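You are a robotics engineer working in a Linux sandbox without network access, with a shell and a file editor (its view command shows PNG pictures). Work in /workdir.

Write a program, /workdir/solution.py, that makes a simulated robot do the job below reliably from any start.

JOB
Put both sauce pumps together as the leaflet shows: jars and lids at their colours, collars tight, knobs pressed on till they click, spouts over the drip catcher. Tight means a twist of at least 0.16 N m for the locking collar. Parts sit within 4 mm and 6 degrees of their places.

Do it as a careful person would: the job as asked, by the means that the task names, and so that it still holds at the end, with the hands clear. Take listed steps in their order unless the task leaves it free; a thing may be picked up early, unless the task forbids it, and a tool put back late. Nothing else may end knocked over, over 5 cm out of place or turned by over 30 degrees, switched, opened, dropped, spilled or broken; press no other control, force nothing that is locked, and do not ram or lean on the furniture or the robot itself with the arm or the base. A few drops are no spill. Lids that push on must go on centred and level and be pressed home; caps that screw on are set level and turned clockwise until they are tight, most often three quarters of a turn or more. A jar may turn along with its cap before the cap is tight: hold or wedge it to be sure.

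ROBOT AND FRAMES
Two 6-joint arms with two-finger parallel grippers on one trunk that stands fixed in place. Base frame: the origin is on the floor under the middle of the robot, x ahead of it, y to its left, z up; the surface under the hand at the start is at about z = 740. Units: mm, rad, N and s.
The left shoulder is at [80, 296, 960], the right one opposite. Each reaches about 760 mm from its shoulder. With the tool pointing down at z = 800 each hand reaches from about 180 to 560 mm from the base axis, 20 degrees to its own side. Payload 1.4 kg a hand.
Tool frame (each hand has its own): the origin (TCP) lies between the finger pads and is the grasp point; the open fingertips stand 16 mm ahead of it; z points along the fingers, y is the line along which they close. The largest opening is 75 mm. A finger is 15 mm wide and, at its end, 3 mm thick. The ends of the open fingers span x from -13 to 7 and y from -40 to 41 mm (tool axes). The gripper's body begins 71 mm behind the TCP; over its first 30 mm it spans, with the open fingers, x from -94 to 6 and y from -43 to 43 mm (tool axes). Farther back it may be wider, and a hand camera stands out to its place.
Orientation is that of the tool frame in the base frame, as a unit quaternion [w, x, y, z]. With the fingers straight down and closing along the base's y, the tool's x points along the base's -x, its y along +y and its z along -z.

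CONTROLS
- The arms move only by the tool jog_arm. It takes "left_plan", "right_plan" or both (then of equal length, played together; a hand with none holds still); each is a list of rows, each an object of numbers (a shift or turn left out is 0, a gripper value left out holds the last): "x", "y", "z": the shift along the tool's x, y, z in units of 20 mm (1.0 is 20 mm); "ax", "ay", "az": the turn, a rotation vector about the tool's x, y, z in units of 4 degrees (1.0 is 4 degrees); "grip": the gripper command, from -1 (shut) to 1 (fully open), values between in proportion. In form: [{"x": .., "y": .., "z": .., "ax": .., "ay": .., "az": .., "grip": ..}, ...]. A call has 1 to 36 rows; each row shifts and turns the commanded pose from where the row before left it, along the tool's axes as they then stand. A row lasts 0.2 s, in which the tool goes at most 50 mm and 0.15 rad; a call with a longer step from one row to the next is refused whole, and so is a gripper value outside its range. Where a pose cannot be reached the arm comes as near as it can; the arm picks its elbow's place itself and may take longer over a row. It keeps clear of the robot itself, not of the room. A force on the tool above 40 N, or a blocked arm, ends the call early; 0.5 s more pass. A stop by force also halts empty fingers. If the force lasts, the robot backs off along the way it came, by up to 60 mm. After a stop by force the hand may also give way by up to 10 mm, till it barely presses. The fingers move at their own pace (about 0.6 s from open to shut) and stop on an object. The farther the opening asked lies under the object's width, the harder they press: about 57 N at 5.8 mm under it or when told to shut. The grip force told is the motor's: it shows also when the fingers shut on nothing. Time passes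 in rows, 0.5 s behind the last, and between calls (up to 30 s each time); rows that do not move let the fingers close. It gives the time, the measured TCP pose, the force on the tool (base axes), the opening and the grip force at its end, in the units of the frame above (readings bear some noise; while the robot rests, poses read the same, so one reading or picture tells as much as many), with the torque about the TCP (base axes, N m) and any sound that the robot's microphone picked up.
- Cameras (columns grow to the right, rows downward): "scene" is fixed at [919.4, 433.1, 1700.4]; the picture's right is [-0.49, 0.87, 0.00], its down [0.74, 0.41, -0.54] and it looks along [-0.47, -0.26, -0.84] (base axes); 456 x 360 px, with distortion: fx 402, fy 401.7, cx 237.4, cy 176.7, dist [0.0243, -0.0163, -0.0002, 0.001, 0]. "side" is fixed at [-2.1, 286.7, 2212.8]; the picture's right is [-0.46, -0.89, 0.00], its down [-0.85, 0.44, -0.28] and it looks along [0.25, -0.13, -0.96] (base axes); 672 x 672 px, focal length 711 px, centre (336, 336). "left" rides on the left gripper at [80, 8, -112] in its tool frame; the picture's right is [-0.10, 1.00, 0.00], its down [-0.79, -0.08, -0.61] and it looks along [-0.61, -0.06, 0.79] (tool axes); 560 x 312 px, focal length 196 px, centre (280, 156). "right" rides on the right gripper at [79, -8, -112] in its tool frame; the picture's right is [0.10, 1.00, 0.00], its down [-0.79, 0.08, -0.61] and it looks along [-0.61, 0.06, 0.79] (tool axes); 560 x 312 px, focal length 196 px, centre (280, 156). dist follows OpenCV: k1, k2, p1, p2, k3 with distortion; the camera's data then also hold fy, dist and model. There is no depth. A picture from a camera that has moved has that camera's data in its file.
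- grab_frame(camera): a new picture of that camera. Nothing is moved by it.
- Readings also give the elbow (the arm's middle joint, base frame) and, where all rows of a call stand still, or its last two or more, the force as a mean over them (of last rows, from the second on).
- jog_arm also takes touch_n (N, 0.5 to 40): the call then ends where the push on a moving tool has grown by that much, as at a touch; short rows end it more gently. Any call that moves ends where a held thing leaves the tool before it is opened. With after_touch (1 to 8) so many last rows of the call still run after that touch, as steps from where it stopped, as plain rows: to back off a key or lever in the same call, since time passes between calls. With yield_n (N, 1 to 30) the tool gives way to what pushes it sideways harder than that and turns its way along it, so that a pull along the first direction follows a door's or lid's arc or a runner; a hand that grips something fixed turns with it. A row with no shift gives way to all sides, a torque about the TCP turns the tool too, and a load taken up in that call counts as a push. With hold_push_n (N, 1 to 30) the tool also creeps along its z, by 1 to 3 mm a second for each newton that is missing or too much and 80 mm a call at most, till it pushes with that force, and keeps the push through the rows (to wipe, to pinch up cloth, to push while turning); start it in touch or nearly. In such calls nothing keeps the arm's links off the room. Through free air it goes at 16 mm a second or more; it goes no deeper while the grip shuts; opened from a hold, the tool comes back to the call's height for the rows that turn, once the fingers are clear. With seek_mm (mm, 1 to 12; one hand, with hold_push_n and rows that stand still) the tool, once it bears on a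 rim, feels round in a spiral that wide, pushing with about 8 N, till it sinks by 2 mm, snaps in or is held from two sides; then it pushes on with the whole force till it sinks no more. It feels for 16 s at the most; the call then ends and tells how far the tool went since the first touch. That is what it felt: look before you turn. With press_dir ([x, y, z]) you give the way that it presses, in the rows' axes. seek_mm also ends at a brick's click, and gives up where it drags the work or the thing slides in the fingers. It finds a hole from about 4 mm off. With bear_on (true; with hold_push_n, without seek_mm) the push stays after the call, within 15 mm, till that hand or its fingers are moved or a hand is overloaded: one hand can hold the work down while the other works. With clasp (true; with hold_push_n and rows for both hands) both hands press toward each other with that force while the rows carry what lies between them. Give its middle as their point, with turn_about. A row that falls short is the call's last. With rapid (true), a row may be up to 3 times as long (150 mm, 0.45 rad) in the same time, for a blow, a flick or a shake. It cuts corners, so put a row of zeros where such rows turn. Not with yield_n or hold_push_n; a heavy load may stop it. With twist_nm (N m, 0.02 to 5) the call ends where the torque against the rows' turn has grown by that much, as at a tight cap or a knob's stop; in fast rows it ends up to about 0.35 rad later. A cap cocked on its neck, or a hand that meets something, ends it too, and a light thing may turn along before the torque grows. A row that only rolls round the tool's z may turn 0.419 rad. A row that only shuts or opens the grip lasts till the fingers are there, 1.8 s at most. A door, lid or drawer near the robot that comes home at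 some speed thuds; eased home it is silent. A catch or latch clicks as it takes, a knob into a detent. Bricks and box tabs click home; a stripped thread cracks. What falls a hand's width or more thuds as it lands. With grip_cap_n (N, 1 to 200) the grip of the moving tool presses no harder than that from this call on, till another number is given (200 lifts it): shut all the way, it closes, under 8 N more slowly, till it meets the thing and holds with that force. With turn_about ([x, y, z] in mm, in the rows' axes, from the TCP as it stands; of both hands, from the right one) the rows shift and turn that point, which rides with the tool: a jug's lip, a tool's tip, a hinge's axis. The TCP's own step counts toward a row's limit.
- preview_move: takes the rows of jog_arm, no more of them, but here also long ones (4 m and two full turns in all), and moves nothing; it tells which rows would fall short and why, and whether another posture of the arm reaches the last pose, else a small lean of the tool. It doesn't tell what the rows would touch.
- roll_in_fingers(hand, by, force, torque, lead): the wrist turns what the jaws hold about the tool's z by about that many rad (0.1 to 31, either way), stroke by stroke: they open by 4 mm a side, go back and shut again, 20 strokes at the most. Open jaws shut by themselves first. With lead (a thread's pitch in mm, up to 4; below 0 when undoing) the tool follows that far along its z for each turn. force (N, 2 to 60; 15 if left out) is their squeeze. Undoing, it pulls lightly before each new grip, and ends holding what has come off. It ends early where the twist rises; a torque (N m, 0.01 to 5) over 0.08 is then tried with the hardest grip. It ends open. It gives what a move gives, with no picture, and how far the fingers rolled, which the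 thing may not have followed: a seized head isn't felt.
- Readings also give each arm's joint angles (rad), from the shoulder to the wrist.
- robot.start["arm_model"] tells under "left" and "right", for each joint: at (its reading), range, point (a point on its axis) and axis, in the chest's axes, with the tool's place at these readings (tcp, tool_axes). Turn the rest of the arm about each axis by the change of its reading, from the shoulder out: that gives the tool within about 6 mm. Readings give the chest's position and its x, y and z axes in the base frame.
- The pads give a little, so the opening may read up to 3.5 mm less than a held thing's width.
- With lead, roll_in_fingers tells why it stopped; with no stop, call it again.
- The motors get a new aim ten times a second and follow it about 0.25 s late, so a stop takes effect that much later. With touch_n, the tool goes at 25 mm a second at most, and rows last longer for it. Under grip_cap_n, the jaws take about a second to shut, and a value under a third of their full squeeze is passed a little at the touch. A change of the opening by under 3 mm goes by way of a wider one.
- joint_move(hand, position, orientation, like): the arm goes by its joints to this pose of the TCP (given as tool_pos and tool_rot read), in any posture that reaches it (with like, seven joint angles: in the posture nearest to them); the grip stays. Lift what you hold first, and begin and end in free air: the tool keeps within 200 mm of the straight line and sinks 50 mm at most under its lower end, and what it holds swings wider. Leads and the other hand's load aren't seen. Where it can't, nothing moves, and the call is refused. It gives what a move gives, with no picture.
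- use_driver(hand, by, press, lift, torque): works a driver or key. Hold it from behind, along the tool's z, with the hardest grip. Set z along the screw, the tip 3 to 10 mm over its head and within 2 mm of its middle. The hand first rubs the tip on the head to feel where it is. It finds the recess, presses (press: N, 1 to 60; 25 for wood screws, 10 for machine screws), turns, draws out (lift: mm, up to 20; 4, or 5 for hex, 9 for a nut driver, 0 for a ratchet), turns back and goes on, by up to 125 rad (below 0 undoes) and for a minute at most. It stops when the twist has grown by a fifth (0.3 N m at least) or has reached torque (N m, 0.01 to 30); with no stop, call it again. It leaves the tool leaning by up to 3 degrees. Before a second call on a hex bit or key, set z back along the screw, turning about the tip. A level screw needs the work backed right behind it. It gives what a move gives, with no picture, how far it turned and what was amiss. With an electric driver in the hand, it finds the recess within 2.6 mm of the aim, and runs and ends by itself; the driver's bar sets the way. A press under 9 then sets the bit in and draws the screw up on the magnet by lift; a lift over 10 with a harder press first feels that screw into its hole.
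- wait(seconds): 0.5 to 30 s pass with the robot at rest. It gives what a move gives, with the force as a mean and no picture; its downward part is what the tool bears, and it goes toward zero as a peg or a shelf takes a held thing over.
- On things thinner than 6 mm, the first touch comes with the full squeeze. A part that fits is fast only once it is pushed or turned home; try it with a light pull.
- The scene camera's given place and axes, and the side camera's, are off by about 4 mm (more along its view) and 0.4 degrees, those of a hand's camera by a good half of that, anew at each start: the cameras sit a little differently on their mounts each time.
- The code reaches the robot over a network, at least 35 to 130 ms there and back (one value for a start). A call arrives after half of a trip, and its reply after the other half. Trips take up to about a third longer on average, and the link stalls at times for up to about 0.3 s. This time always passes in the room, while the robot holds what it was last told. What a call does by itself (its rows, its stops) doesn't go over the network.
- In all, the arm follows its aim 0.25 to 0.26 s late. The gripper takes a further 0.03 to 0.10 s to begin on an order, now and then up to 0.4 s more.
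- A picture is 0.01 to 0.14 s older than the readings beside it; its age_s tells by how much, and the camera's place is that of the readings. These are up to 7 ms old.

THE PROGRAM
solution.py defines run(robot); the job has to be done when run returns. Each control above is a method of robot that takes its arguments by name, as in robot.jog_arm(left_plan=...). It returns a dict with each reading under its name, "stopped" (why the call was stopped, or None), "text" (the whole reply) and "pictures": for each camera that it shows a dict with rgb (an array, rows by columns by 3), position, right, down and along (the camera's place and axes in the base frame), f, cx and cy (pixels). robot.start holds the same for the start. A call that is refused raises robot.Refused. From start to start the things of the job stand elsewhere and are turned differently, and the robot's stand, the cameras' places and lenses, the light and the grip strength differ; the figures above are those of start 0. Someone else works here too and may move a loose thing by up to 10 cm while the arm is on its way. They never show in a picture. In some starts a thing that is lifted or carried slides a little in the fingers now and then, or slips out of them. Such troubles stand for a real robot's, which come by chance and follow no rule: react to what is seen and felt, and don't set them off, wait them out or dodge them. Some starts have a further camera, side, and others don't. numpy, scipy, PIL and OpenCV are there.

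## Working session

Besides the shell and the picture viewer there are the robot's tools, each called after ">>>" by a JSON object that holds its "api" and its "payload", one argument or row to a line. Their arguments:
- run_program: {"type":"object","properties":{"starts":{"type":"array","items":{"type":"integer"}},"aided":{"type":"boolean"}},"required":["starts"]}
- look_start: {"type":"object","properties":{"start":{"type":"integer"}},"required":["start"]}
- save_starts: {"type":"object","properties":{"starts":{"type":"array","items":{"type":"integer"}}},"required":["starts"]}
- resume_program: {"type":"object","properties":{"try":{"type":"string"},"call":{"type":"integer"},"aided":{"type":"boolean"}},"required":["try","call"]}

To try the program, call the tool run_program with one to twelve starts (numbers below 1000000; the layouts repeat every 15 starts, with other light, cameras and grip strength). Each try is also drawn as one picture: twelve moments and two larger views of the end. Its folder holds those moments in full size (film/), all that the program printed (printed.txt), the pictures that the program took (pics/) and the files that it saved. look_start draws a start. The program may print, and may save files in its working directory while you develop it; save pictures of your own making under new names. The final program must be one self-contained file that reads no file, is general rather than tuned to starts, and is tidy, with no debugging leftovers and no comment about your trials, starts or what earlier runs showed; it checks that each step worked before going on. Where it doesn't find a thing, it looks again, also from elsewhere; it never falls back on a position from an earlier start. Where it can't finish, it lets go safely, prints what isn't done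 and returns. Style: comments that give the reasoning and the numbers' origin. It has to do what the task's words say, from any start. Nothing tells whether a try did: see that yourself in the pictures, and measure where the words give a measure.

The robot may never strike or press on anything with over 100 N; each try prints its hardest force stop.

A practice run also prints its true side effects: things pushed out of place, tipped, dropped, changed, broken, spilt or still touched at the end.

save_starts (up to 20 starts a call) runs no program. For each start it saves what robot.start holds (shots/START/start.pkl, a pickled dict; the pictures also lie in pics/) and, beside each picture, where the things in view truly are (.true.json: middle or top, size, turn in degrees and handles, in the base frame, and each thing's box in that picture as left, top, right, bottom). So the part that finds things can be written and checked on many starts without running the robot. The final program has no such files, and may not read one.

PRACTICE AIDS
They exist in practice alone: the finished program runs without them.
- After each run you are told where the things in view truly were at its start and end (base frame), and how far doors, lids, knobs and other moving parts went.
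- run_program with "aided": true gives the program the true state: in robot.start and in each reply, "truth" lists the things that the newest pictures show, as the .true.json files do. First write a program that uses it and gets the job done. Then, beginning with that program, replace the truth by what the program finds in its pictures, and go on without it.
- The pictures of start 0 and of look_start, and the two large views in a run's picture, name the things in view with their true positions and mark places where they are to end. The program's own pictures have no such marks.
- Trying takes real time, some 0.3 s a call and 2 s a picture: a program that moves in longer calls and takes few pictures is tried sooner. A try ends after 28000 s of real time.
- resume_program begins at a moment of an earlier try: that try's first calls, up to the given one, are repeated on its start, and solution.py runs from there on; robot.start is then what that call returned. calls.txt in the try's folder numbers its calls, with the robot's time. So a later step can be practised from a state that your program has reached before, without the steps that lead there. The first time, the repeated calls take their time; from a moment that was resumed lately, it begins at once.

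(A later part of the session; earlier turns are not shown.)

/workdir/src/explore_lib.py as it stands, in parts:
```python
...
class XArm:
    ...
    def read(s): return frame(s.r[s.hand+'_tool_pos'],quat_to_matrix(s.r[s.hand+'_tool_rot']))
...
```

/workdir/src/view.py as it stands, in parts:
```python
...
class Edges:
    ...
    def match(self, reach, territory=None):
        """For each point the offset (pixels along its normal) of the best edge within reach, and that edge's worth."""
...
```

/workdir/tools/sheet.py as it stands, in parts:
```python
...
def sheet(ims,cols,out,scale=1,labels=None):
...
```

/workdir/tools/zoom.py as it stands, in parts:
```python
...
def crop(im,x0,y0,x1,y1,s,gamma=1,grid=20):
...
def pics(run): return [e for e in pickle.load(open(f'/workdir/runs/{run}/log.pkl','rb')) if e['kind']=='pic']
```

```bash
cd /workdir; cat tools/dims.py tools/lib.py src/explore_lib.py; cat tools/sheet.py tools/zoom.py
```

```text
from lib import *
def spout_path(d):
    R1,R2=d['sp_R1'],d['sp_R2']; top=d['sp_top']; L=d['sp_L']; top2=d['sp_top2']
    pts=[(0,0,d['sp_f1']+d['sp_r'])]
    pts+=[(0,-R1+R1*math.cos(a),top-R1+R1*math.sin(a)) for a in np.linspace(0,math.pi/2,7)]
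    pts+=[(0,-L+R2-R2*math.sin(a),top2-R2+R2*math.cos(a)) for a in np.linspace(0,math.pi/2,6)]
    return pts
SH=dict(
stand=lambda d:Shape([prism(0,(93.5+d['s_yb'])/2,95,(93.5-d['s_yb'])/2,0,52),prism(0,(-93.5+d['s_yb'])/2,95,(93.5+d['s_yb'])/2,0,d['s_zt'])],[prism(s*d['s_px'],d['s_py'],d['s_hx'],d['s_hy'],d['s_zf'],52) for s in(-1,1)]+[prism(0,d['s_ry'],d['s_rhx'],d['s_rhy'],d['s_zr'],d['s_zt'])],
  lines=[((s*a,d['s_yb'],z0),(s*b,d['s_yb'],z1)) for s in(-1,1) for a,b,z0,z1 in((d['s_m0'],d['s_m1'],d['s_mz0'],d['s_mz0']),(d['s_m0'],d['s_m1'],d['s_mz1'],d['s_mz1']),(d['s_m0'],d['s_m0'],d['s_mz0'],d['s_mz1']),(d['s_m1'],d['s_m1'],d['s_mz0'],d['s_mz1']))],step=3.1),
jar=lambda d:Shape([prism(0,0,d['j_hx'],d['j_hy'],0,85,d['j_r'])],[prism(0,0,d['j_hx']-d['j_w'],d['j_hy']-d['j_w'],d['j_f'],85,d['j_ri'])],step=2.6),
lid=lambda d:Shape([prism(0,0,d['l_hx'],d['l_hy'],9-d['l_t'],9)],[disc(0,d['l_y1'],d['l_r1'],9-d['l_t'],9),disc(0,d['l_y2'],d['l_r2'],9-d['l_t'],9)],step=2.1),
body=lambda d:Shape([prism(0,0,d['b_hx'],d['b_hy'],0,d['b_t'],d['b_c']),disc(0,d['b_y1'],d['b_r1'],d['b_t'],d['b_zt']),disc(0,d['b_y1'],d['b_rt'],d['b_zt'],104),disc(0,d['b_y2'],d['b_r2'],d['b_t'],d['b_z2'])],[disc(0,d['b_y1'],d['b_i1'],10,104),disc(0,d['b_y2'],d['b_i2'],60,d['b_z2'])],step=2.1),
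catcher=lambda d:Shape([prism(0,0,d['c_hx'],d['c_hy'],0,18,d['c_r'])],[prism(0,0,d['c_hx']-d['c_w'],d['c_hy']-d['c_w'],d['c_f'],18,d['c_ri'])],step=2.6),
rmat=lambda d:Shape([prism(0,0,d['m_hx'],d['m_hy'],0,8)]+[disc(x,105,d['m_pr'],8,d['m_pz']) for x in(-120,-50)]+[disc(d[k],d['m_sy'],d['m_sr'],8,d['m_sz']) for k in('m_sx0','m_sx1')]+[disc(d[k],d['m_ty'],d['m_tr'],8,d['m_tz']) for k in('m_tx0','m_tx1')]+[disc(d[k],d['m_by'],d['m_br'],8,d['m_bz']) for k in('m_bx0','m_bx1')],
  [disc(d[k],d['m_ty'],d['m_ti'],10,d['m_tz']) for k in('m_tx0','m_tx1')]+[disc(x,105,d['m_pi'],8,d['m_pz']) for x in(-120,-50)],step=4.1),
lmat=lambda d:Shape([prism(0,0,d['n_hx'],d['n_hy'],0,8)]+[prism(d['n_x'],y+s*d['n_s'],d['n_l'],d['n_w'],8,d['n_z']) for y in(d['n_y'],d['n_y']+143) for s in(-1,1)],step=4.1),
plunger=lambda d:Shape([disc(0,0,10.5,0,d['p_z1']),disc(0,0,d['p_r2'],d['p_z1'],d['p_z2']),disc(0,0,d['p_r'],d['p_z2'],d['p_z3'])],step=2.1),
ball=lambda d:Shape([],bars=[((0,0,7),(0,0,7),d['ball_r'])]),
spout=lambda d:Shape([disc(0,0,d['sp_rs'],0,d['sp_f0']),disc(0,0,d['sp_rf'],d['sp_f0'],d['sp_f1']),disc(0,0,d['sp_r'],d['sp_f1'],d['sp_f1']+d['sp_r']),disc(0,-d['sp_L'],d['sp_r'],d['sp_zn'],d['sp_top2']-d['sp_R2'])],bars=[(a,b,d['sp_r']) for a,b in zip(spout_path(d),spout_path(d)[1:])],step=1.6),
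collar=lambda d:Shape([disc(0,0,d['co_r'],0,d['co_h'])],[disc(0,0,d['co_i'],d['co_h']-3,d['co_h'])],step=1.6),
knob=lambda d:Shape([disc(0,0,d['k_rs'],0,d['k_z0']),disc(0,0,d['k_r'],d['k_z0'],d['k_z1'])],step=1.6),
)
D0=dict(s_yb=-30,s_zt=12,s_px=50,s_py=32,s_hx=29,s_hy=54,s_zf=6,s_ry=-61,s_rhx=83,s_rhy=27.5,s_zr=5,s_m0=20,s_m1=80,s_mz0=30,s_mz1=46,
j_hx=27,j_hy=52,j_r=6,j_w=2.5,j_f=3,j_ri=3.5,l_hx=28,l_hy=53,l_t=5,l_y1=22,l_r1=16.5,l_y2=-26,l_r2=10.5,
b_hx=23,b_hy=48,b_t=5,b_c=5,b_y1=22,b_r1=14.5,b_zt=92,b_rt=15.3,b_y2=-26,b_r2=9,b_z2=96,b_i1=11.5,b_i2=6,
c_hx=80,c_hy=25,c_r=6,c_w=2.2,c_f=2.5,c_ri=4,
m_hx=150,m_hy=150,m_pr=14.5,m_pz=18,m_pi=11.3,m_sx0=-116,m_sx1=-54,m_sy=-42,m_sr=7,m_sz=20,m_tx0=35,m_tx1=110,m_ty=118,m_tr=10,m_tz=32,m_ti=6.5,m_bx0=-118,m_bx1=-56,m_by=-112,m_br=8,m_bz=9,
n_hx=150,n_hy=150,n_x=110,n_y=-75,n_s=41,n_l=36,n_w=3,n_z=20,p_z1=10,p_r2=8,p_z2=14,p_r=4,p_z3=89,ball_r=7,
sp_rs=5.5,sp_f0=24,sp_f1=28,sp_rf=9,sp_r=5.5,sp_L=65.5,sp_zn=44,sp_top=62.5,sp_top2=62.5,sp_R1=13,sp_R2=8,co_r=20,co_h=18,co_i=5.5,k_rs=9,k_z0=14,k_r=16,k_z1=23)
PRE=dict(stand='s_',jar='j_',lid='l_',body='b_',catcher='c_',rmat='m_',lmat='n_',plunger='p_',ball='ball_',spout='sp_',collar='co_',knob='k_')
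def adj(T):
    R,p=T[:3,:3],T[:3,3]; K=np.array([[0,-p[2],p[1]],[p[2],0,-p[0]],[-p[1],p[0],0]])
    return np.block([[R,K@R],[np.zeros((3,3)),R]])
def truth_objs(truth):
    O=[]; g=lambda n:[t for t in truth if n in t['name']]
    for k,n,h in [('stand','stand',26),('jar','sauce jar',42.5),('lid','lid',4.5),('body','body',52),('catcher','catcher',9),('plunger','plunger',44.5),('ball','ball',7)]:
        for t in g(n):
            if t['tilt']==0 or k=='ball': O.append(dict(k=k,T=frame(np.array([*t['centre'][:2],t['foot_top_z'][0] if t['tilt']==0 else 740]),rot_z(t['yaw'])),s=[.4,.4,.3,.002,.002,.006]))
    p=sorted(g('plunger'),key=lambda t:-t['centre'][1]); T=frame([*p[0]['centre'][:2],740],rot_z(p[0]['yaw']))@frame([120,-105,0]); O.append(dict(k='rmat',T=T,s=[1,1,.2,.001,.001,.006]))
    r=g('red jar lid')[0]; O.append(dict(k='lmat',T=frame([*r['centre'][:2],740],rot_z(r['yaw']))@frame([-110,75,0]),s=[5,5,.2,.001,.001,.006]))
    return O
import sys,pickle,time;sys.path[:0]=['/workdir/tools']
from zoom import *
for _f in ['kin','shape','view']: exec(compile(open(f'/workdir/src/{_f}.py').read(),_f,'exec'))
np.set_printoptions(precision=2, suppress=True, linewidth=170)
def draw(pic,items,box=None,s=3,gamma=.8):
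    box=box or (0,0,pic.width,pic.height)
    c=crop(pic.rgb,*box,s,gamma,grid=0)
    for it in items:
        e=it.edges if hasattr(it,'edges') else it
        if not hasattr(e,'uv'): continue
        fo=getattr(it,'found',np.ones(len(e.uv)))
        for (u,v),w in zip(e.uv,fo):
            cv2.circle(c,(int((u-box[0]+.5)*s*4-2),int((v-box[1]+.5)*s*4-2)),3,(0,255,0) if w>.3 else (255,0,255),-1,cv2.LINE_AA,2)
    return c
def open_mask():
    m=np.zeros((312,560),np.uint8)
    cv2.fillPoly(m,[np.array([[224,132],[235,132],[236,240],[280,240],[280,217],[326,217],[323,122],[334,122],[360,158],[430,216],[426,250],[400,312],[170,312],[142,222],[165,190],[205,160]])],1)
    return m
import pickle, time
np.set_printoptions(precision=2, suppress=True, linewidth=160)
CAM_NOM={'left':frame([80,8,-112],nearest_rotation(np.array([[-.1,1,0],[-.79,-.08,-.61],[-.61,-.06,.79]]).T)),
         'right':frame([79,-8,-112],nearest_rotation(np.array([[.1,1,0],[-.79,.08,-.61],[-.61,.06,.79]]).T))}
class XArm:
    def __init__(s,robot,hand,log):
        s.robot,s.hand,s.log=robot,hand,log; s.r=robot.start; s.cmd=s.read()
    def read(s): return frame(s.r[s.hand+'_tool_pos'],quat_to_matrix(s.r[s.hand+'_tool_rot']))
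    def rows(s,T,step=45,turn=.14):
        A=s.cmd; v=rotvec(A[:3,:3].T@T[:3,:3]); d=T[:3,3]-A[:3,3]
        n=max(1,int(math.ceil(max(np.linalg.norm(d)/step,np.linalg.norm(v)/turn))))
        rows=[]
        for i in range(n):
            l=(A[:3,:3]@rot(v*i/n)).T@d/n/20; a=np.degrees(v)/n/4
            rows.append(dict(zip(('x','y','z','ax','ay','az'),map(float,[*l,*a]))))
        s.cmd=T.copy(); return rows
    def jog(s,rows,**kw):
        for i in range(0,len(rows),36):
            s.r=s.robot.jog_arm(**{s.hand+'_plan':rows[i:i+36]},**kw)
            s.log.append(dict(kind='jog',hand=s.hand,cmd=s.cmd.copy(),r={k:v for k,v in s.r.items() if k not in('text','pictures')}))
            if s.r['stopped']:
                print('STOP',s.r['stopped']); s.cmd=s.read(); return False
        return True
    def go(s,*Ts,grip=None,step=45,**kw):
        rows=[]
        for T in Ts: rows+=s.rows(T,step)
        if grip is not None: rows[0]['grip']=grip
        return s.jog(rows+[{}],**kw)
    def jm(s,T):
        s.r=s.robot.joint_move(hand=s.hand,position=[float(x) for x in T[:3,3]],orientation=[float(x) for x in matrix_to_quat(T[:3,:3])]); s.cmd=T.copy()
        s.log.append(dict(kind='jm',hand=s.hand,cmd=s.cmd.copy(),r={k:v for k,v in s.r.items() if k not in('text','pictures')}))
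    def snap(s,tag='',cam=None):
        cam=cam or s.hand
        r=s.robot.grab_frame(camera=cam)
        s.log.append(dict(kind='pic',tag=tag,hand=s.hand,cam=cam,cmd=s.cmd.copy(),pic=r['pictures'][cam],truth=r.get('truth'),r={k:v for k,v in s.r.items() if k not in('text','pictures')}))
def view_pose(hand,target,dist,az,el,row=80,spin=0):
    """tool pose such that the camera sees target at the given image row, looking along azimuth az, el below the horizontal"""
    d=rot_z(az)@rot_y(el)@np.array([1.,0,0]); right=rot_z(az)@np.array([0,1.,0])
    Rv=np.array([right,np.cross(d,right),d]).T@rot_z(spin)
    Rc=Rv@rot_x(math.degrees(math.atan2(row-156,196)))
    return frame(np.array(target)-dist*d,Rc)@inv(CAM_NOM[hand])
HANDPTS=np.array([[x,y,z] for x in(-13,7) for y in(-42,42) for z in(16,)]+[[x,y,z] for x in(-100,6) for y in(-55,55) for z in(-71,-120)]+[[x,y,z] for x in(70,110) for y in(-25,25) for z in(-100,-140)],float)
import sys,pickle,numpy as np,cv2
def sheet(ims,cols,out,scale=1,labels=None):
    ims=[cv2.resize(np.ascontiguousarray(i),None,fx=scale,fy=scale,interpolation=cv2.INTER_CUBIC if scale>=1 else cv2.INTER_AREA) if scale!=1 else i.copy() for i in ims]
    h=max(i.shape[0] for i in ims);w=max(i.shape[1] for i in ims)
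    W=np.zeros((h*((len(ims)+cols-1)//cols),w*cols,3),np.uint8)
    for k,i in enumerate(ims):
        i=np.ascontiguousarray(i)
        if labels: cv2.putText(i,str(labels[k]),(3,14),0,.5,(0,0,0),3);cv2.putText(i,str(labels[k]),(3,14),0,.5,(255,255,0),1)
        W[k//cols*h:k//cols*h+i.shape[0],k%cols*w:k%cols*w+i.shape[1]]=i
    cv2.imwrite(out,W[...,::-1])
if __name__=='__main__':
    L=[e for e in pickle.load(open(sys.argv[1]+'/log.pkl','rb')) if e['kind']=='pic']
    idx=eval(sys.argv[2]); idx=[i for i in idx if i<len(L)]
    sheet([L[i]['pic']['rgb'] for i in idx],int(sys.argv[3]),'/workdir/view/a.png',float(sys.argv[4]),[f"{i} {L[i]['tag']}" for i in idx])
import sys,pickle,numpy as np,cv2
sys.path.insert(0,'/workdir/tools')
from sheet import sheet
def crop(im,x0,y0,x1,y1,s,gamma=1,grid=20):
    c=im[y0:y1,x0:x1]
    if gamma!=1: c=(255*(c/255.)**gamma).astype(np.uint8)
    c=cv2.resize(np.ascontiguousarray(c),None,fx=s,fy=s,interpolation=cv2.INTER_CUBIC)
    if grid:
        for x in range((x0+grid-1)//grid*grid,x1,grid):
            X=int((x-x0+.5)*s); cv2.line(c,(X,0),(X,6),(0,255,255),1); cv2.putText(c,str(x),(X-10,18),0,.35,(0,255,255),1)
        for y in range((y0+grid-1)//grid*grid,y1,grid):
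            Y=int((y-y0+.5)*s); cv2.line(c,(0,Y),(6,Y),(0,255,255),1); cv2.putText(c,str(y),(7,Y+4),0,.35,(0,255,255),1)
    return c
def pics(run): return [e for e in pickle.load(open(f'/workdir/runs/{run}/log.pkl','rb')) if e['kind']=='pic']
```

```bash
cd /workdir; cat tools/err.py; cat tools/bun1.py; ls runs runs/*; ls shots/0 shots/0/pics; ls view; head -c 3000 view/truth.txt
```

```text
from bun1 import *
from scipy.optimize import least_squares
S=load_state()
def gravity(h,q):
    T,P,A=forward(h,q)
    ms=[((P[1]+P[2])/2,1.2,1),((P[2]+P[3])/2,1.0,2),(P[4],.8,3),(apply(T,[-40,0,-100]),.9,5)]
    return np.array([sum(A[j]@np.cross(c-P[j],[0,0,-9.8e-3*m]) for c,m,last in ms if j<=last) for j in range(6)])
data={}
for run,R in S['runs'].items():
    log=pickle.load(open(f'/workdir/runs/{run}/log.pkl','rb')); k=-1; last={}; d={h:np.zeros(6) for h in SIDE}
    for e in log:
        h=e['hand']; Tm=frame(e['r'][h+'_tool_pos'],quat_to_matrix(e['r'][h+'_tool_rot'])); q=read_joints(h,e['r'])
        if e['kind']!='pic': continue
        k+=1
        if k in R['cams'] and R['score'][k]>.45:
            qc=inverse(h,e['cmd']); p=Picture(e['pic'])
            data.setdefault((run,h),[]).append(dict(q=q,lag=qc-q,read=p.read,true=R['cams'][k],tau=gravity(h,q),tag=e['tag'],Tm=Tm))
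pickle.dump(data,open('/workdir/view/errdata.pkl','wb'))
def resid(h,ds,x,mode):
    out=[]
    for d in ds:
        dq=x[:6].copy()
        if mode>=1: dq=dq+x[12:18]*d['tau']
        if mode>=2: dq=dq+x[18:24]*np.tanh(d['lag']/.003)
        if mode>=3: dq=dq+x[30:36]*np.tanh(d['tau']/.03)
        if mode>=4: dq=dq+x[36:42]*np.sin(d['q'])+x[42:48]*np.cos(d['q'])
        X=inv(d['Tm'])@d['read']
        C=forward(h,d['q']+dq)[0]@inv(forward(h,d['q'])[0])@d['Tm']@nudge(X,x[6:12])
        C=frame(x[24:27],rot(x[27:30]))@C
        g=np.concatenate([d['true'][:3,3]-C[:3,3],rotvec(d['true'][:3,:3]@C[:3,:3].T)]); out.append(g)
    return np.array(out)
pri=np.array([.04]*6+[2.5]*3+[.005]*3+[.02]*6+[.02]*6+[3]*3+[.004]*3+[.02]*6+[.02]*12)
for (run,h),ds in data.items():
    if len(ds)<20: continue
    r=resid(h,ds,np.zeros(48),0); print(run,h,len(ds),'raw',np.sqrt((r**2).mean(0))*[1,1,1,57,57,57])
    for mode in range(5):
        s=least_squares(lambda x:np.concatenate([(resid(h,ds,x,mode)/[1.5,1.5,1.5,.005,.005,.005]).ravel(),x/pri]),np.zeros(48),x_scale=pri,max_nfev=4)
        print('  ',mode,resid(h,ds,s.x,mode).std(0)*[1,1,1,57,57,57])
        if mode==2: print('     off',s.x[:6]*57,'cam',s.x[6:12]*[1,1,1,57,57,57],'\n     flex',s.x[12:18]*57,'lash',s.x[18:24]*57,'base',s.x[24:30]*[1,1,1,57,57,57])
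from dims import *
import os
m=open_mask()>0; m=m|m[:,::-1]
def load_state():
    if os.path.exists('/workdir/view/state.pkl'): return pickle.load(open('/workdir/view/state.pkl','rb'))
    c=pickle.load(open('/workdir/view/cams0.pkl','rb'))
    return dict(D=dict(D0),runs={r:dict(cams={i:C for i,C,s in c[r] if s>.2},O=[dict(o,T0=o['T'].copy()) for o in truth_objs(pics(r)[0]['truth'])]) for r in c})
def save_state(S): pickle.dump(S,open('/workdir/view/state.pkl','wb'))
PICS={}
def getpics(run):
    if run not in PICS: PICS[run]=pics(run)
    return PICS[run]
def iterate(S,reach,kinds=None,fixcam=False):
    D=S['D']; K=list(D); shapes={k:f(D) for k,f in SH.items()}
    eps=1e-3; dsh={k:[(K.index(n),SH[k](dict(D,**{n:D[n]+eps}))) for n in K if n.startswith(PRE[k])] for k in SH}
    nv=len(K); idx={}
    for r,R in S['runs'].items():
        for j,o in enumerate(R['O']): idx[r,'o',j]=nv; nv+=6
        for i in R['cams']: idx[r,'c',i]=nv; nv+=6
    H=np.zeros((nv,nv)); g=np.zeros(nv); stat={}
    for r,R in S['runs'].items():
        L=getpics(r); O=R['O']
        for i,C in R['cams'].items():
            p=Picture(L[i]['pic'],m); Ci=inv(C); sc=[0,1e-9]
            for j,o in enumerate(O):
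                if kinds and o['k'] not in kinds: continue
                T=Ci@o['T']; sh=shapes[o['k']]; mid=apply(T,sh.middle)
                if mid[2]<20 or (np.linalg.norm(mid)>(330 if sh.radius<60 else 600)): continue
                e=Edges(p,sh,T,[(shapes[u['k']],Ci@u['T']) for u in O if u is not o and u['k'] in('jar','stand','body','lid','catcher','rmat')],400)
                if len(e.p)<12: continue
                off,worth=e.match(reach,e.territory()); A=np.einsum('ni,nij->nj',e.normal,e.J)
                w=e.weight*worth/(1+(off/(.4*reach))**2)**2
                eye=inv(T)[:3,3]; base=sh.outline(eye)[0]; cols=[]; ii=[]
                for k,s2 in dsh[o['k']]:
                    p2=s2.outline(eye)[0]
                    if p2.shape==base.shape: cols.append((A[:,:3]*(p2-base)[e.index]).sum(1)/eps); ii.append(k)
                Jf=np.column_stack([A,-A@adj(inv(T))]+cols); ids=list(range(idx[r,'o',j],idx[r,'o',j]+6))+list(range(idx[r,'c',i],idx[r,'c',i]+6))+ii
                H[np.ix_(ids,ids)]+=(Jf.T*w)@Jf; g[ids]+=(Jf.T*w)@off
                fo=(e.weight*worth*np.exp(-.5*(off/.8)**2)).sum(); st=stat.setdefault(o['k'],[0,0]); st[0]+=fo; st[1]+=e.weight.sum(); sc[0]+=fo; sc[1]+=e.weight.sum()
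            R.setdefault('score',{})[i]=sc[0]/sc[1]
            a=idx[r,'c',i]; H[a:a+6,a:a+6]+=np.diag(1/np.array([5,5,5,.03,.03,.03])**2)*(1e8 if fixcam else 1)
        for j,o in enumerate(O):
            a=idx[r,'o',j]; W=np.diag(1/np.array(o['s'])**2)*10; H[a:a+6,a:a+6]+=W; g[a:a+6]-=W@gap(o['T0'],o['T'])
    H[np.arange(len(K)),np.arange(len(K))]+=1
    x=np.linalg.solve(H,g)*1.3
    for k,n in enumerate(K): D[n]+=float(np.clip(x[k],-1.5,1.5))
    for r,R in S['runs'].items():
        for j,o in enumerate(R['O']): o['T']=nudge(o['T'],x[idx[r,'o',j]:][:6])
        for i in R['cams']: R['cams'][i]=nudge(R['cams'][i],x[idx[r,'c',i]:][:6])
    print(reach,{k:round(float(a/b),2) for k,(a,b) in stat.items()},flush=True)
def show(D): print(' '.join(f'{k}={v:.1f}' for k,v in D.items()))
if __name__=='__main__':
    S=load_state()
    for reach in eval(sys.argv[1]): iterate(S,reach); save_state(S)
    show(S['D'])
    for r,R in S['runs'].items(): print(r,[(i,round(float(s),2)) for i,s in R['score'].items() if s<.45])
runs:
002_start0
003_start0
004_start10
004_start6
004_start7

runs/002_start0:
calls.txt
film
film.png
pics
printed.txt
solution.py

runs/003_start0:
calls.txt
film
film.png
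log.pkl
pics
printed.txt
solution.py

runs/004_start10:
calls.txt
film
film.png
log.pkl
pics
printed.txt
solution.py

runs/004_start6:
calls.txt
film
film.png
log.pkl
pics
printed.txt
solution.py

runs/004_start7:
calls.txt
film
film.png
log.pkl
pics
printed.txt
solution.py
shots/0:
pics
start.pkl

shots/0/pics:
000_left.json
000_left.png
000_left.true.json
000_right.json
000_right.png
000_right.true.json
000_scene.json
000_scene.png
000_scene.true.json
000_side.json
000_side.png
000_side.true.json
a.png
b.png
cams0.pkl
errdata.pkl
scenes.png
sides.png
state.pkl
state_1.0.pkl
state_2.0.pkl
truth.txt
== start 0
   drip catcher [278, 525, 756] [160.0, 50.0, 18.0] 87 12 [740, 772] 
   pump body [542, 435, 800] [46.0, 96.0, 104.0] 87 0 [748, 852] 
   pump body [596, 551, 799] [46.0, 96.0, 104.0] -44 8 [740, 857] 
   pump plunger [550, -75, 792] [21.0, 21.0, 89.0] -90 0 [748, 837] 
   pump plunger [550, -5, 792] [21.0, 21.0, 89.0] -90 0 [748, 837] 
   pump spout [468, -153, 756] [18.0, 80.0, 68.0] -76 95 [744, 769] 
   pump spout [588, -263, 748] [18.0, 80.0, 68.0] 105 95 [736, 761] 
   pump spring [364, 69, 750] [21.0, 21.0, 45.0] -178 90 [737, 763] 
   pump spring [661, -107, 762] [21.0, 21.0, 45.0] -80 0 [740, 785] 
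   pump stand [486, 165, 766] [190.0, 187.0, 52.0] -90 0 [740, 792] 
   red jar lid [370, 349, 764] [56.0, 106.0, 9.0] -86 0 [760, 769] 
   red sauce jar [419, 478, 790] [54.0, 104.0, 85.0] -86 0 [748, 833] 
   valve ball [331, 99, 747] [14.0, 14.0, 14.0] -24 0 [740, 754] 
   valve ball [479, -95, 755] [14.0, 14.0, 14.0] 65 0 [748, 762] 
   yellow jar lid [513, 359, 764] [56.0, 106.0, 9.0] -86 0 [760, 769] 
   yellow sauce jar [413, 569, 790] [54.0, 104.0, 85.0] -86 0 [748, 833] 
== start 1
   drip catcher [377, 505, 757]  -90 0 [748, 766] 
   pump body [620, 633, 797]  38 6 [740, 854] 
   pump body [671, 499, 796]  -4 15 [739, 852] 
   pump plunger [600, -75, 792]  -90 0 [748, 837] 
   pump plunger [600, -5, 792]  -90 0 [748, 837] 
   pump spout [566, -183, 756]  14 95 [744, 769] 
   pump spout [616, -327, 748]  175 95 [736, 761] 
   pump spring [360, 152, 762]  -72 0 [740, 785] 
   pump spring [495, -90, 770]  102 0 [748, 793] 
   pump stand [558, 174, 766]  -89 0 [740, 792] 
   red jar lid [420, 345, 764]  -90 0 [760, 769] 
   red sauce jar [489, 528, 790]  -19 0 [748, 833] 
   valve ball [365, 114, 747]  -93 0 [740, 754] 
   valve ball [467, -23, 755]  -2 0 [748, 762] 
   yellow jar lid [563, 345, 764]  -90 0 [760, 769] 
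   yellow sauce jar [485, 676, 782]  142 0 [740, 825] 
== start 2
   drip catcher [277, 505, 757]  -90 0 [748, 766] 
   pump body [490, 655, 792]  -79 0 [740, 844] 
   pump body [609, 470, 792]  -20 0 [740, 844] 
   pump plunger [500, -75, 792]  -90 0 [748, 837] 
   pump plunger [500, -5, 792]  -90 0 [748, 837] 
   pump spout [580, -342, 748]  50 95 [736, 761] 
   pump spout [661, -211, 748]  -14 95 [736, 761] 
   pump spring [245, 73, 750]  -7 90 [737, 763] 
   pump spring [302, 62, 750]  -176 90 [737, 763] 
   pump stand [432, 181, 766]  -87 0 [740, 792] 
   red jar lid [320, 345, 764]  -90 0 [760, 769] 
   red sauce jar [365, 505, 790]  -162 0 [748, 833] 
   valve ball [280, 85, 747]  26 29 [736, 758] 
   valve ball [326, -313, 747]  97 0 [740, 754] 
   yellow jar lid [463, 345, 764]  -90 0 [760, 769] 
   yellow sauce jar [334, 685, 782]  -6 0 [740, 825] 
== start 3
   drip catcher [336, 548, 757]  91 0 [748, 766] 
   pump body [611, 434, 798]  124 8 [740, 857] 
   pump body [676, 631, 792]  41 0 [740, 844] 
   pump plunger [550, -125, 792]  -90 0 [748, 837] 
   pump plunger [550, -55, 792]  -90 0 [748, 837]
```

View /workdir/start0/pics/000_side.png

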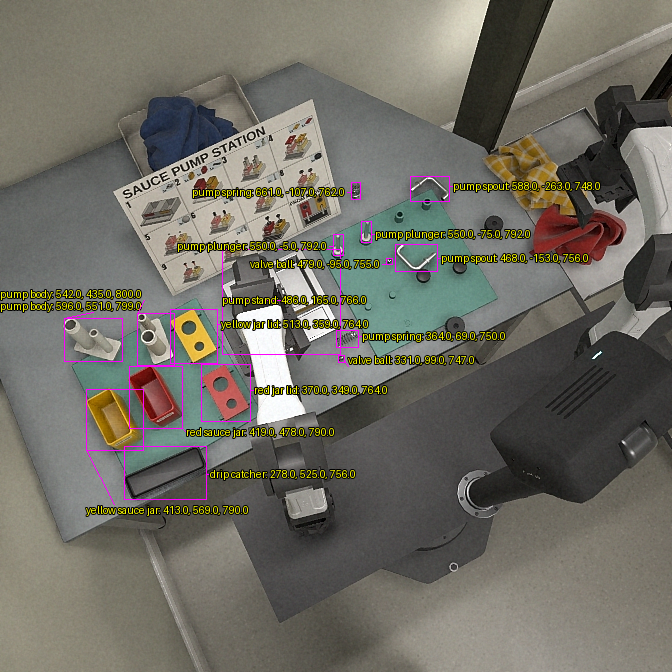

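View /workdir/start0/pics/000_scene.png

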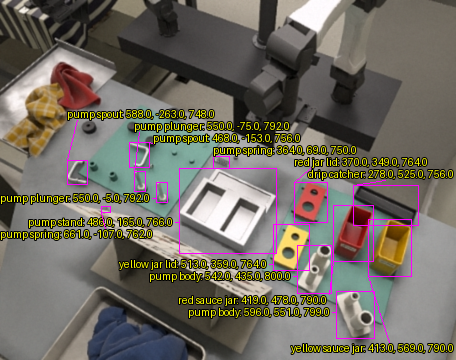

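```bash
cd /workdir; python3 - <<'E'
import re
L=open('view/truth.txt').read().split('== start ')[1:]
for b in L:
    ls=b.strip().split('\n'); out=[]
    for l in ls[1:]:
        m=re.match(r'\s*(.*?) \[(.*?)\] (\[.*?\])? *(-?\d+) (-?\d+) \[(.*?)\]',l)
        n=m.group(1).replace('pump ','').replace('sauce ','').replace('valve ','').replace('drip ','').replace('yellow ','Y').replace('red ','R').replace('jar lid','lid')
        c=m.group(2).split(', ')
        out.append(f"{n}({c[0]},{c[1]},{m.group(4)}"+(f",t{m.group(5)}" if m.group(5)!='0' and n!='ball' else '')+")")
    print(ls[0],' '.join(out))
E
```

```text
0 catcher(278,525,87,t12) body(542,435,87) body(596,551,-44,t8) plunger(550,-75,-90) plunger(550,-5,-90) spout(468,-153,-76,t95) spout(588,-263,105,t95) spring(364,69,-178,t90) spring(661,-107,-80) stand(486,165,-90) Rlid(370,349,-86) Rjar(419,478,-86) ball(331,99,-24) ball(479,-95,65) Ylid(513,359,-86) Yjar(413,569,-86)
1 catcher(377,505,-90) body(620,633,38,t6) body(671,499,-4,t15) plunger(600,-75,-90) plunger(600,-5,-90) spout(566,-183,14,t95) spout(616,-327,175,t95) spring(360,152,-72) spring(495,-90,102) stand(558,174,-89) Rlid(420,345,-90) Rjar(489,528,-19) ball(365,114,-93) ball(467,-23,-2) Ylid(563,345,-90) Yjar(485,676,142)
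2 catcher(277,505,-90) body(490,655,-79) body(609,470,-20) plunger(500,-75,-90) plunger(500,-5,-90) spout(580,-342,50,t95) spout(661,-211,-14,t95) spring(245,73,-7,t90) spring(302,62,-176,t90) stand(432,181,-87) Rlid(320,345,-90) Rjar(365,505,-162) ball(280,85,26) ball(326,-313,97) Ylid(463,345,-90) Yjar(334,685,-6)
3 catcher(336,548,91) body(611,434,124,t8) body(676,631,41) plunger(550,-125,-90) plunger(550,-55,-90) spout(498,-176,-173,t95) spout(583,-277,122,t88) spring(314,147,-35) spring(349,199,138) stand(488,107,-97) Rlid(370,295,-90) Rjar(427,420,-90) ball(280,23,148) ball(505,-38,101) Ylid(513,295,-90) Yjar(485,603,-107)
4 catcher(377,405,-90) body(634,367,-172) body(704,566,158) plunger(600,-175,-90) plunger(600,-105,-90) spout(577,-265,-90,t4) spout(643,-308,158,t96) spring(313,-245,88) spring(505,-157,-100) stand(521,51,-175) Rlid(420,245,-90) Rjar(477,333,104) ball(356,-212,100) ball(504,-297,-96) Ylid(563,245,-90) Yjar(521,507,123,t9)
5 catcher(368,414,-93) locking collar(339,-258,160,t20) body(651,392,-95,t8) body(658,495,-46,t8) plunger(600,-175,-90) plunger(600,-105,-90) spout(537,-340,-65,t95) spout(605,-230,-125,t95) spring(417,-99,-36) spring(564,-255,-175) stand(501,75,-94) Rlid(404,252,-93) Rjar(466,374,-93) ball(547,-49,-112) Ylid(547,246,-93) Yjar(509,520,-22,t7)
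6 catcher(261,534,-95) body(486,604,-23) body(497,485,167) plunger(500,-75,-90) plunger(500,-5,-90) spout(406,-314,-55,t95) spout(561,-181,-167,t84) spring(212,-165,-80) spring(451,-105,59) stand(402,169,-90) Rlid(291,371,-95) Rjar(358,491,-95) ball(426,-11,-84) ball(491,-247,-66) Ylid(434,360,-95) Yjar(365,583,-95)
7 catcher(256,412,-103) body(506,412,-170) body(596,355,-152) plunger(500,-175,-90) plunger(500,-105,-90) spout(557,-296,-69,t94) spout(616,-403,-115,t95) spring(230,-296,163) spring(268,-410,-4,t90) stand(437,67,-93) Rlid(321,260,-93) Rjar(384,382,-93) ball(486,-415,-9) ball(502,-63,16) Ylid(464,253,-93) Yjar(423,547,95)
8 catcher(262,465,-82) body(560,553,-114,t5) body(633,441,70) plunger(500,-125,-90) plunger(500,-55,-90) spout(510,-242,90,t95) spout(525,-334,97,t87) spring(210,-60,-169) spring(350,-259,-105) stand(387,100,-89) Rlid(326,312,-82) Rjar(366,443,-82) ball(300,-167,-2) ball(543,-136,-8) Ylid(467,331,-82) Yjar(344,593,43,t6)
9 catcher(313,415,97) body(562,472,167) body(701,387,-169) plunger(550,-175,-90) plunger(550,-105,-90) spout(471,-360,170,t84) spout(519,-240,-116,t95) spring(552,-58,155) spring(579,122,27) stand(383,66,-87) Rlid(363,282,-86) Rjar(405,383,-175) ball(527,3,-145) ball(678,-222,-173) Ylid(506,292,-86) Yjar(382,586,10,t5)
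10 catcher(298,396,-94) body(539,370,-90) body(662,373,-134) plunger(555,-172,-90) plunger(555,-102,-90) spout(472,-463,-7,t95) spout(504,-276,-72,t95) spring(358,117,-3) spring(419,-147,-91) stand(497,76,-90) Rlid(370,245,-90) Rjar(400,371,94) ball(337,-259,154) ball(523,-219,-137) Ylid(513,245,-90) Yjar(534,554,-103)
11 catcher(333,556,-91) body(545,517,-91) body(578,619,-25) plunger(563,-18,-91) plunger(565,52,-91) spout(532,-217,70,t92) spout(580,-115,-54,t95) spring(370,313,-53) spring(481,-152,-12) stand(505,223,-93) Rlid(374,395,-91) Rjar(433,519,-91) ball(267,220,157) ball(428,-32,-124) Ylid(517,393,-91) Yjar(445,656,-1,t9)
12 catcher(373,466,-92) body(615,445,172) body(761,433,165) plunger(599,-119,-90) plunger(599,-49,-90) spout(541,-281,-15,t95) spout(638,-410,-15,t95) spring(398,90,-165) spring(420,-283,-43) stand(544,114,-101) Rlid(410,304,-92) Rjar(503,407,10) ball(424,-60,-119) ball(616,-175,-100) Ylid(553,299,-92) Yjar(498,532,-49)
13 catcher(183,488,87,t12) body(484,437,152) body(606,552,152) plunger(450,-125,-90) plunger(450,-55,-90) spout(483,-320,121,t98) spout(505,-190,164,t97) spring(220,-382,52) spring(498,159,-12) stand(296,118,-18) Rlid(270,295,-90) Rjar(327,420,-90) ball(174,-32,-65) ball(266,-60,-174) Ylid(413,295,-90) Yjar(288,636,-71)
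14 catcher(258,501,-92) body(496,558,-178) body(504,448,-101) plunger(500,-125,-90) plunger(500,-55,-90) spout(438,-174,-116,t95) spout(609,-323,43,t95) spring(257,-115,116) spring(348,8,-179,t90) stand(459,123,-84) Rlid(296,340,-92) Rjar(388,441,-1) ball(231,261,-51) ball(447,-301,63) Ylid(439,335,-92) Yjar(360,555,-92)
```

View /workdir/view/sides.png

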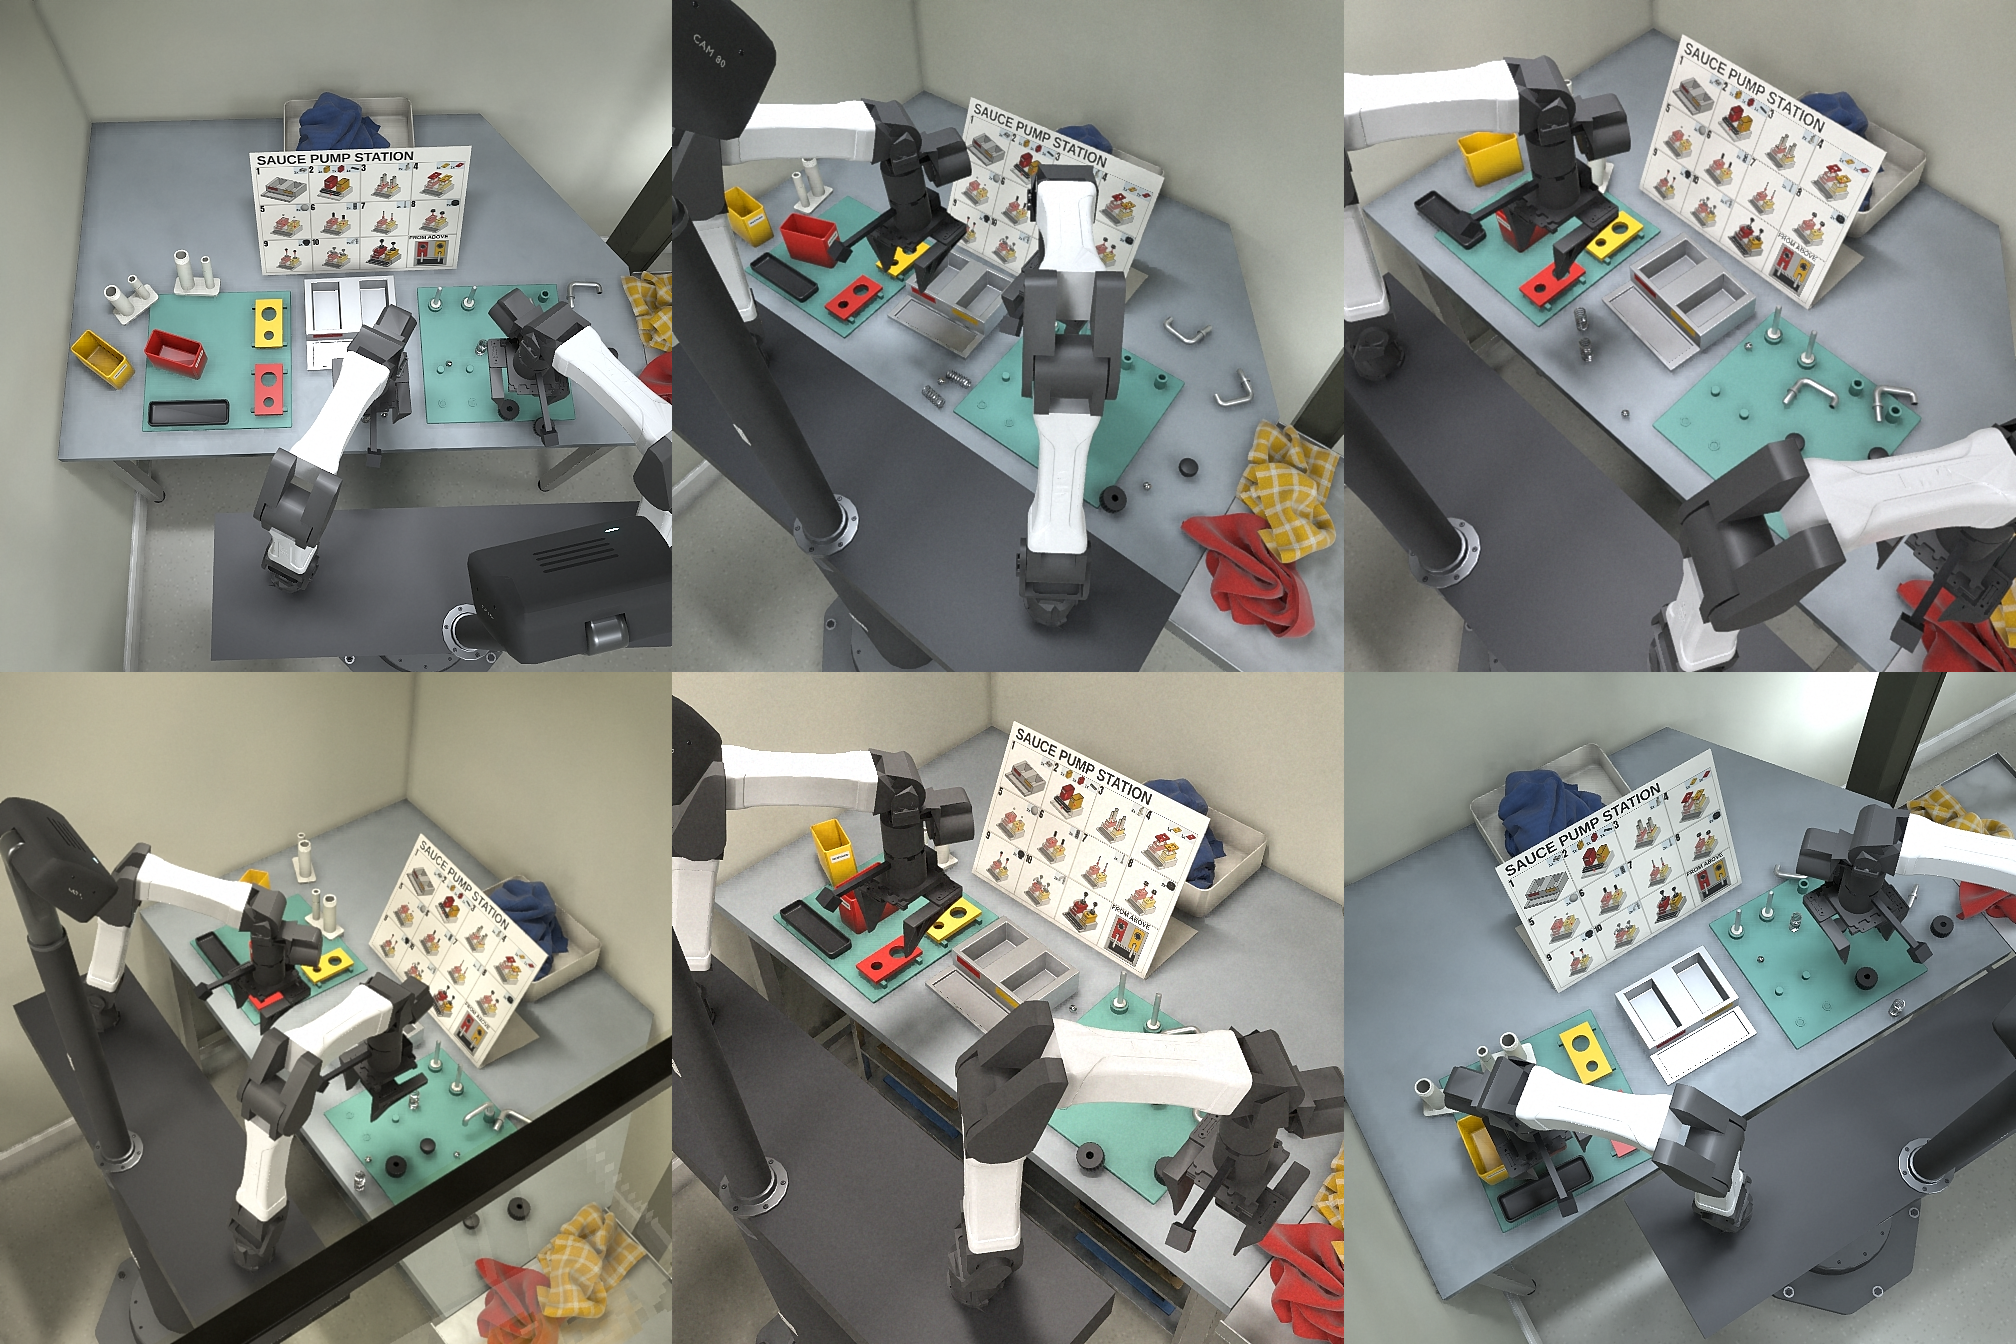

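```bash
cd /workdir/tools; export OMP_NUM_THREADS=1; python3 - <<'E'
from lib import *
L=pics('004_start6')
print([(i,e['tag'],e['cam']) for i,e in enumerate(L)])
g=[e for e in L if e['tag']=='grip' and e['cam']=='left']
sheet([crop(e['pic']['rgb'],130,100,440,312,2,.55) for e in g],3,'/workdir/view/a.png',1,[e['r']['left_grip_width'] for e in g])
o=[e for e in L if e['tag']=='other']
sheet([crop(e['pic']['rgb'],0,0,560,312,2,.6,0) for e in o[:4]],2,'/workdir/view/b.png')
E
```

```text
[(0, 'stand', 'left'), (1, 'stand', 'left'), (2, 'stand', 'left'), (3, 'stand', 'left'), (4, 'stand', 'left'), (5, 'stand', 'left'), (6, 'stand', 'left'), (7, 'stand', 'left'), (8, 'stand', 'left'), (9, 'stand', 'left'), (10, 'stand', 'left'), (11, 'stand', 'left'), (12, 'stand', 'left'), (13, 'stand', 'left'), (14, 'stand', 'left'), (15, 'stand', 'left'), (16, 'lmat', 'left'), (17, 'lmat', 'left'), (18, 'lmat', 'left'), (19, 'lmat', 'left'), (20, 'lmat', 'left'), (21, 'lmat', 'left'), (22, 'lmat', 'left'), (23, 'lmat', 'left'), (24, 'lmat', 'left'), (25, 'lmat', 'left'), (26, 'lmat', 'left'), (27, 'lmat', 'left'), (28, 'mat', 'left'), (29, 'mat', 'left'), (30, 'mat', 'left'), (31, 'mat', 'left'), (32, 'mat', 'left'), (33, 'small', 'left'), (34, 'small', 'left'), (35, 'small', 'left'), (36, 'small', 'left'), (37, 'small', 'left'), (38, 'small', 'left'), (39, 'small', 'left'), (40, 'small', 'left'), (41, 'small', 'left'), (42, 'small', 'left'), (43, 'small', 'left'), (44, 'small', 'left'), (45, 'small', 'left'), (46, 'small', 'left'), (47, 'small', 'left'), (48, 'small', 'left'), (49, 'small', 'left'), (50, 'small', 'left'), (51, 'small', 'left'), (52, 'small', 'left'), (53, 'small', 'left'), (54, 'grip', 'left'), (55, 'grip', 'left'), (56, 'grip', 'left'), (57, 'grip', 'left'), (58, 'grip',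 'left'), (59, 'grip', 'left'), (60, 'mat', 'right'), (61, 'mat', 'right'), (62, 'mat', 'right'), (63, 'mat', 'right'), (64, 'mat', 'right'), (65, 'mat', 'right'), (66, 'mat', 'right'), (67, 'mat', 'right'), (68, 'mat', 'right'), (69, 'mat', 'right'), (70, 'mat', 'right'), (71, 'mat', 'right'), (72, 'mat', 'right'), (73, 'mat', 'right'), (74, 'mat', 'right'), (75, 'mat', 'right'), (76, 'mat', 'right'), (77, 'mat', 'right'), (78, 'stand', 'right'), (79, 'stand', 'right'), (80, 'stand', 'right'), (81, 'stand', 'right'), (82, 'stand', 'right'), (83, 'pump spring', 'right'), (84, 'pump spring', 'right'), (85, 'pump spring', 'right'), (86, 'pump spring', 'right'), (87, 'pump spout', 'right'), (88, 'pump spout', 'right'), (89, 'small', 'right'), (90, 'grip', 'right'), (91, 'grip', 'right'), (92, 'grip', 'right'), (93, 'grip', 'right'), (94, 'grip', 'right'), (95, 'grip', 'right'), (96, 'other', 'left'), (97, 'other', 'left'), (98, 'other', 'left'), (99, 'other', 'left'), (100, 'other', 'left'), (101, 'pre', 'left'), (102, 'at', 'left'), (103, 'up', 'left'), (104, 'up', 'left')]
```

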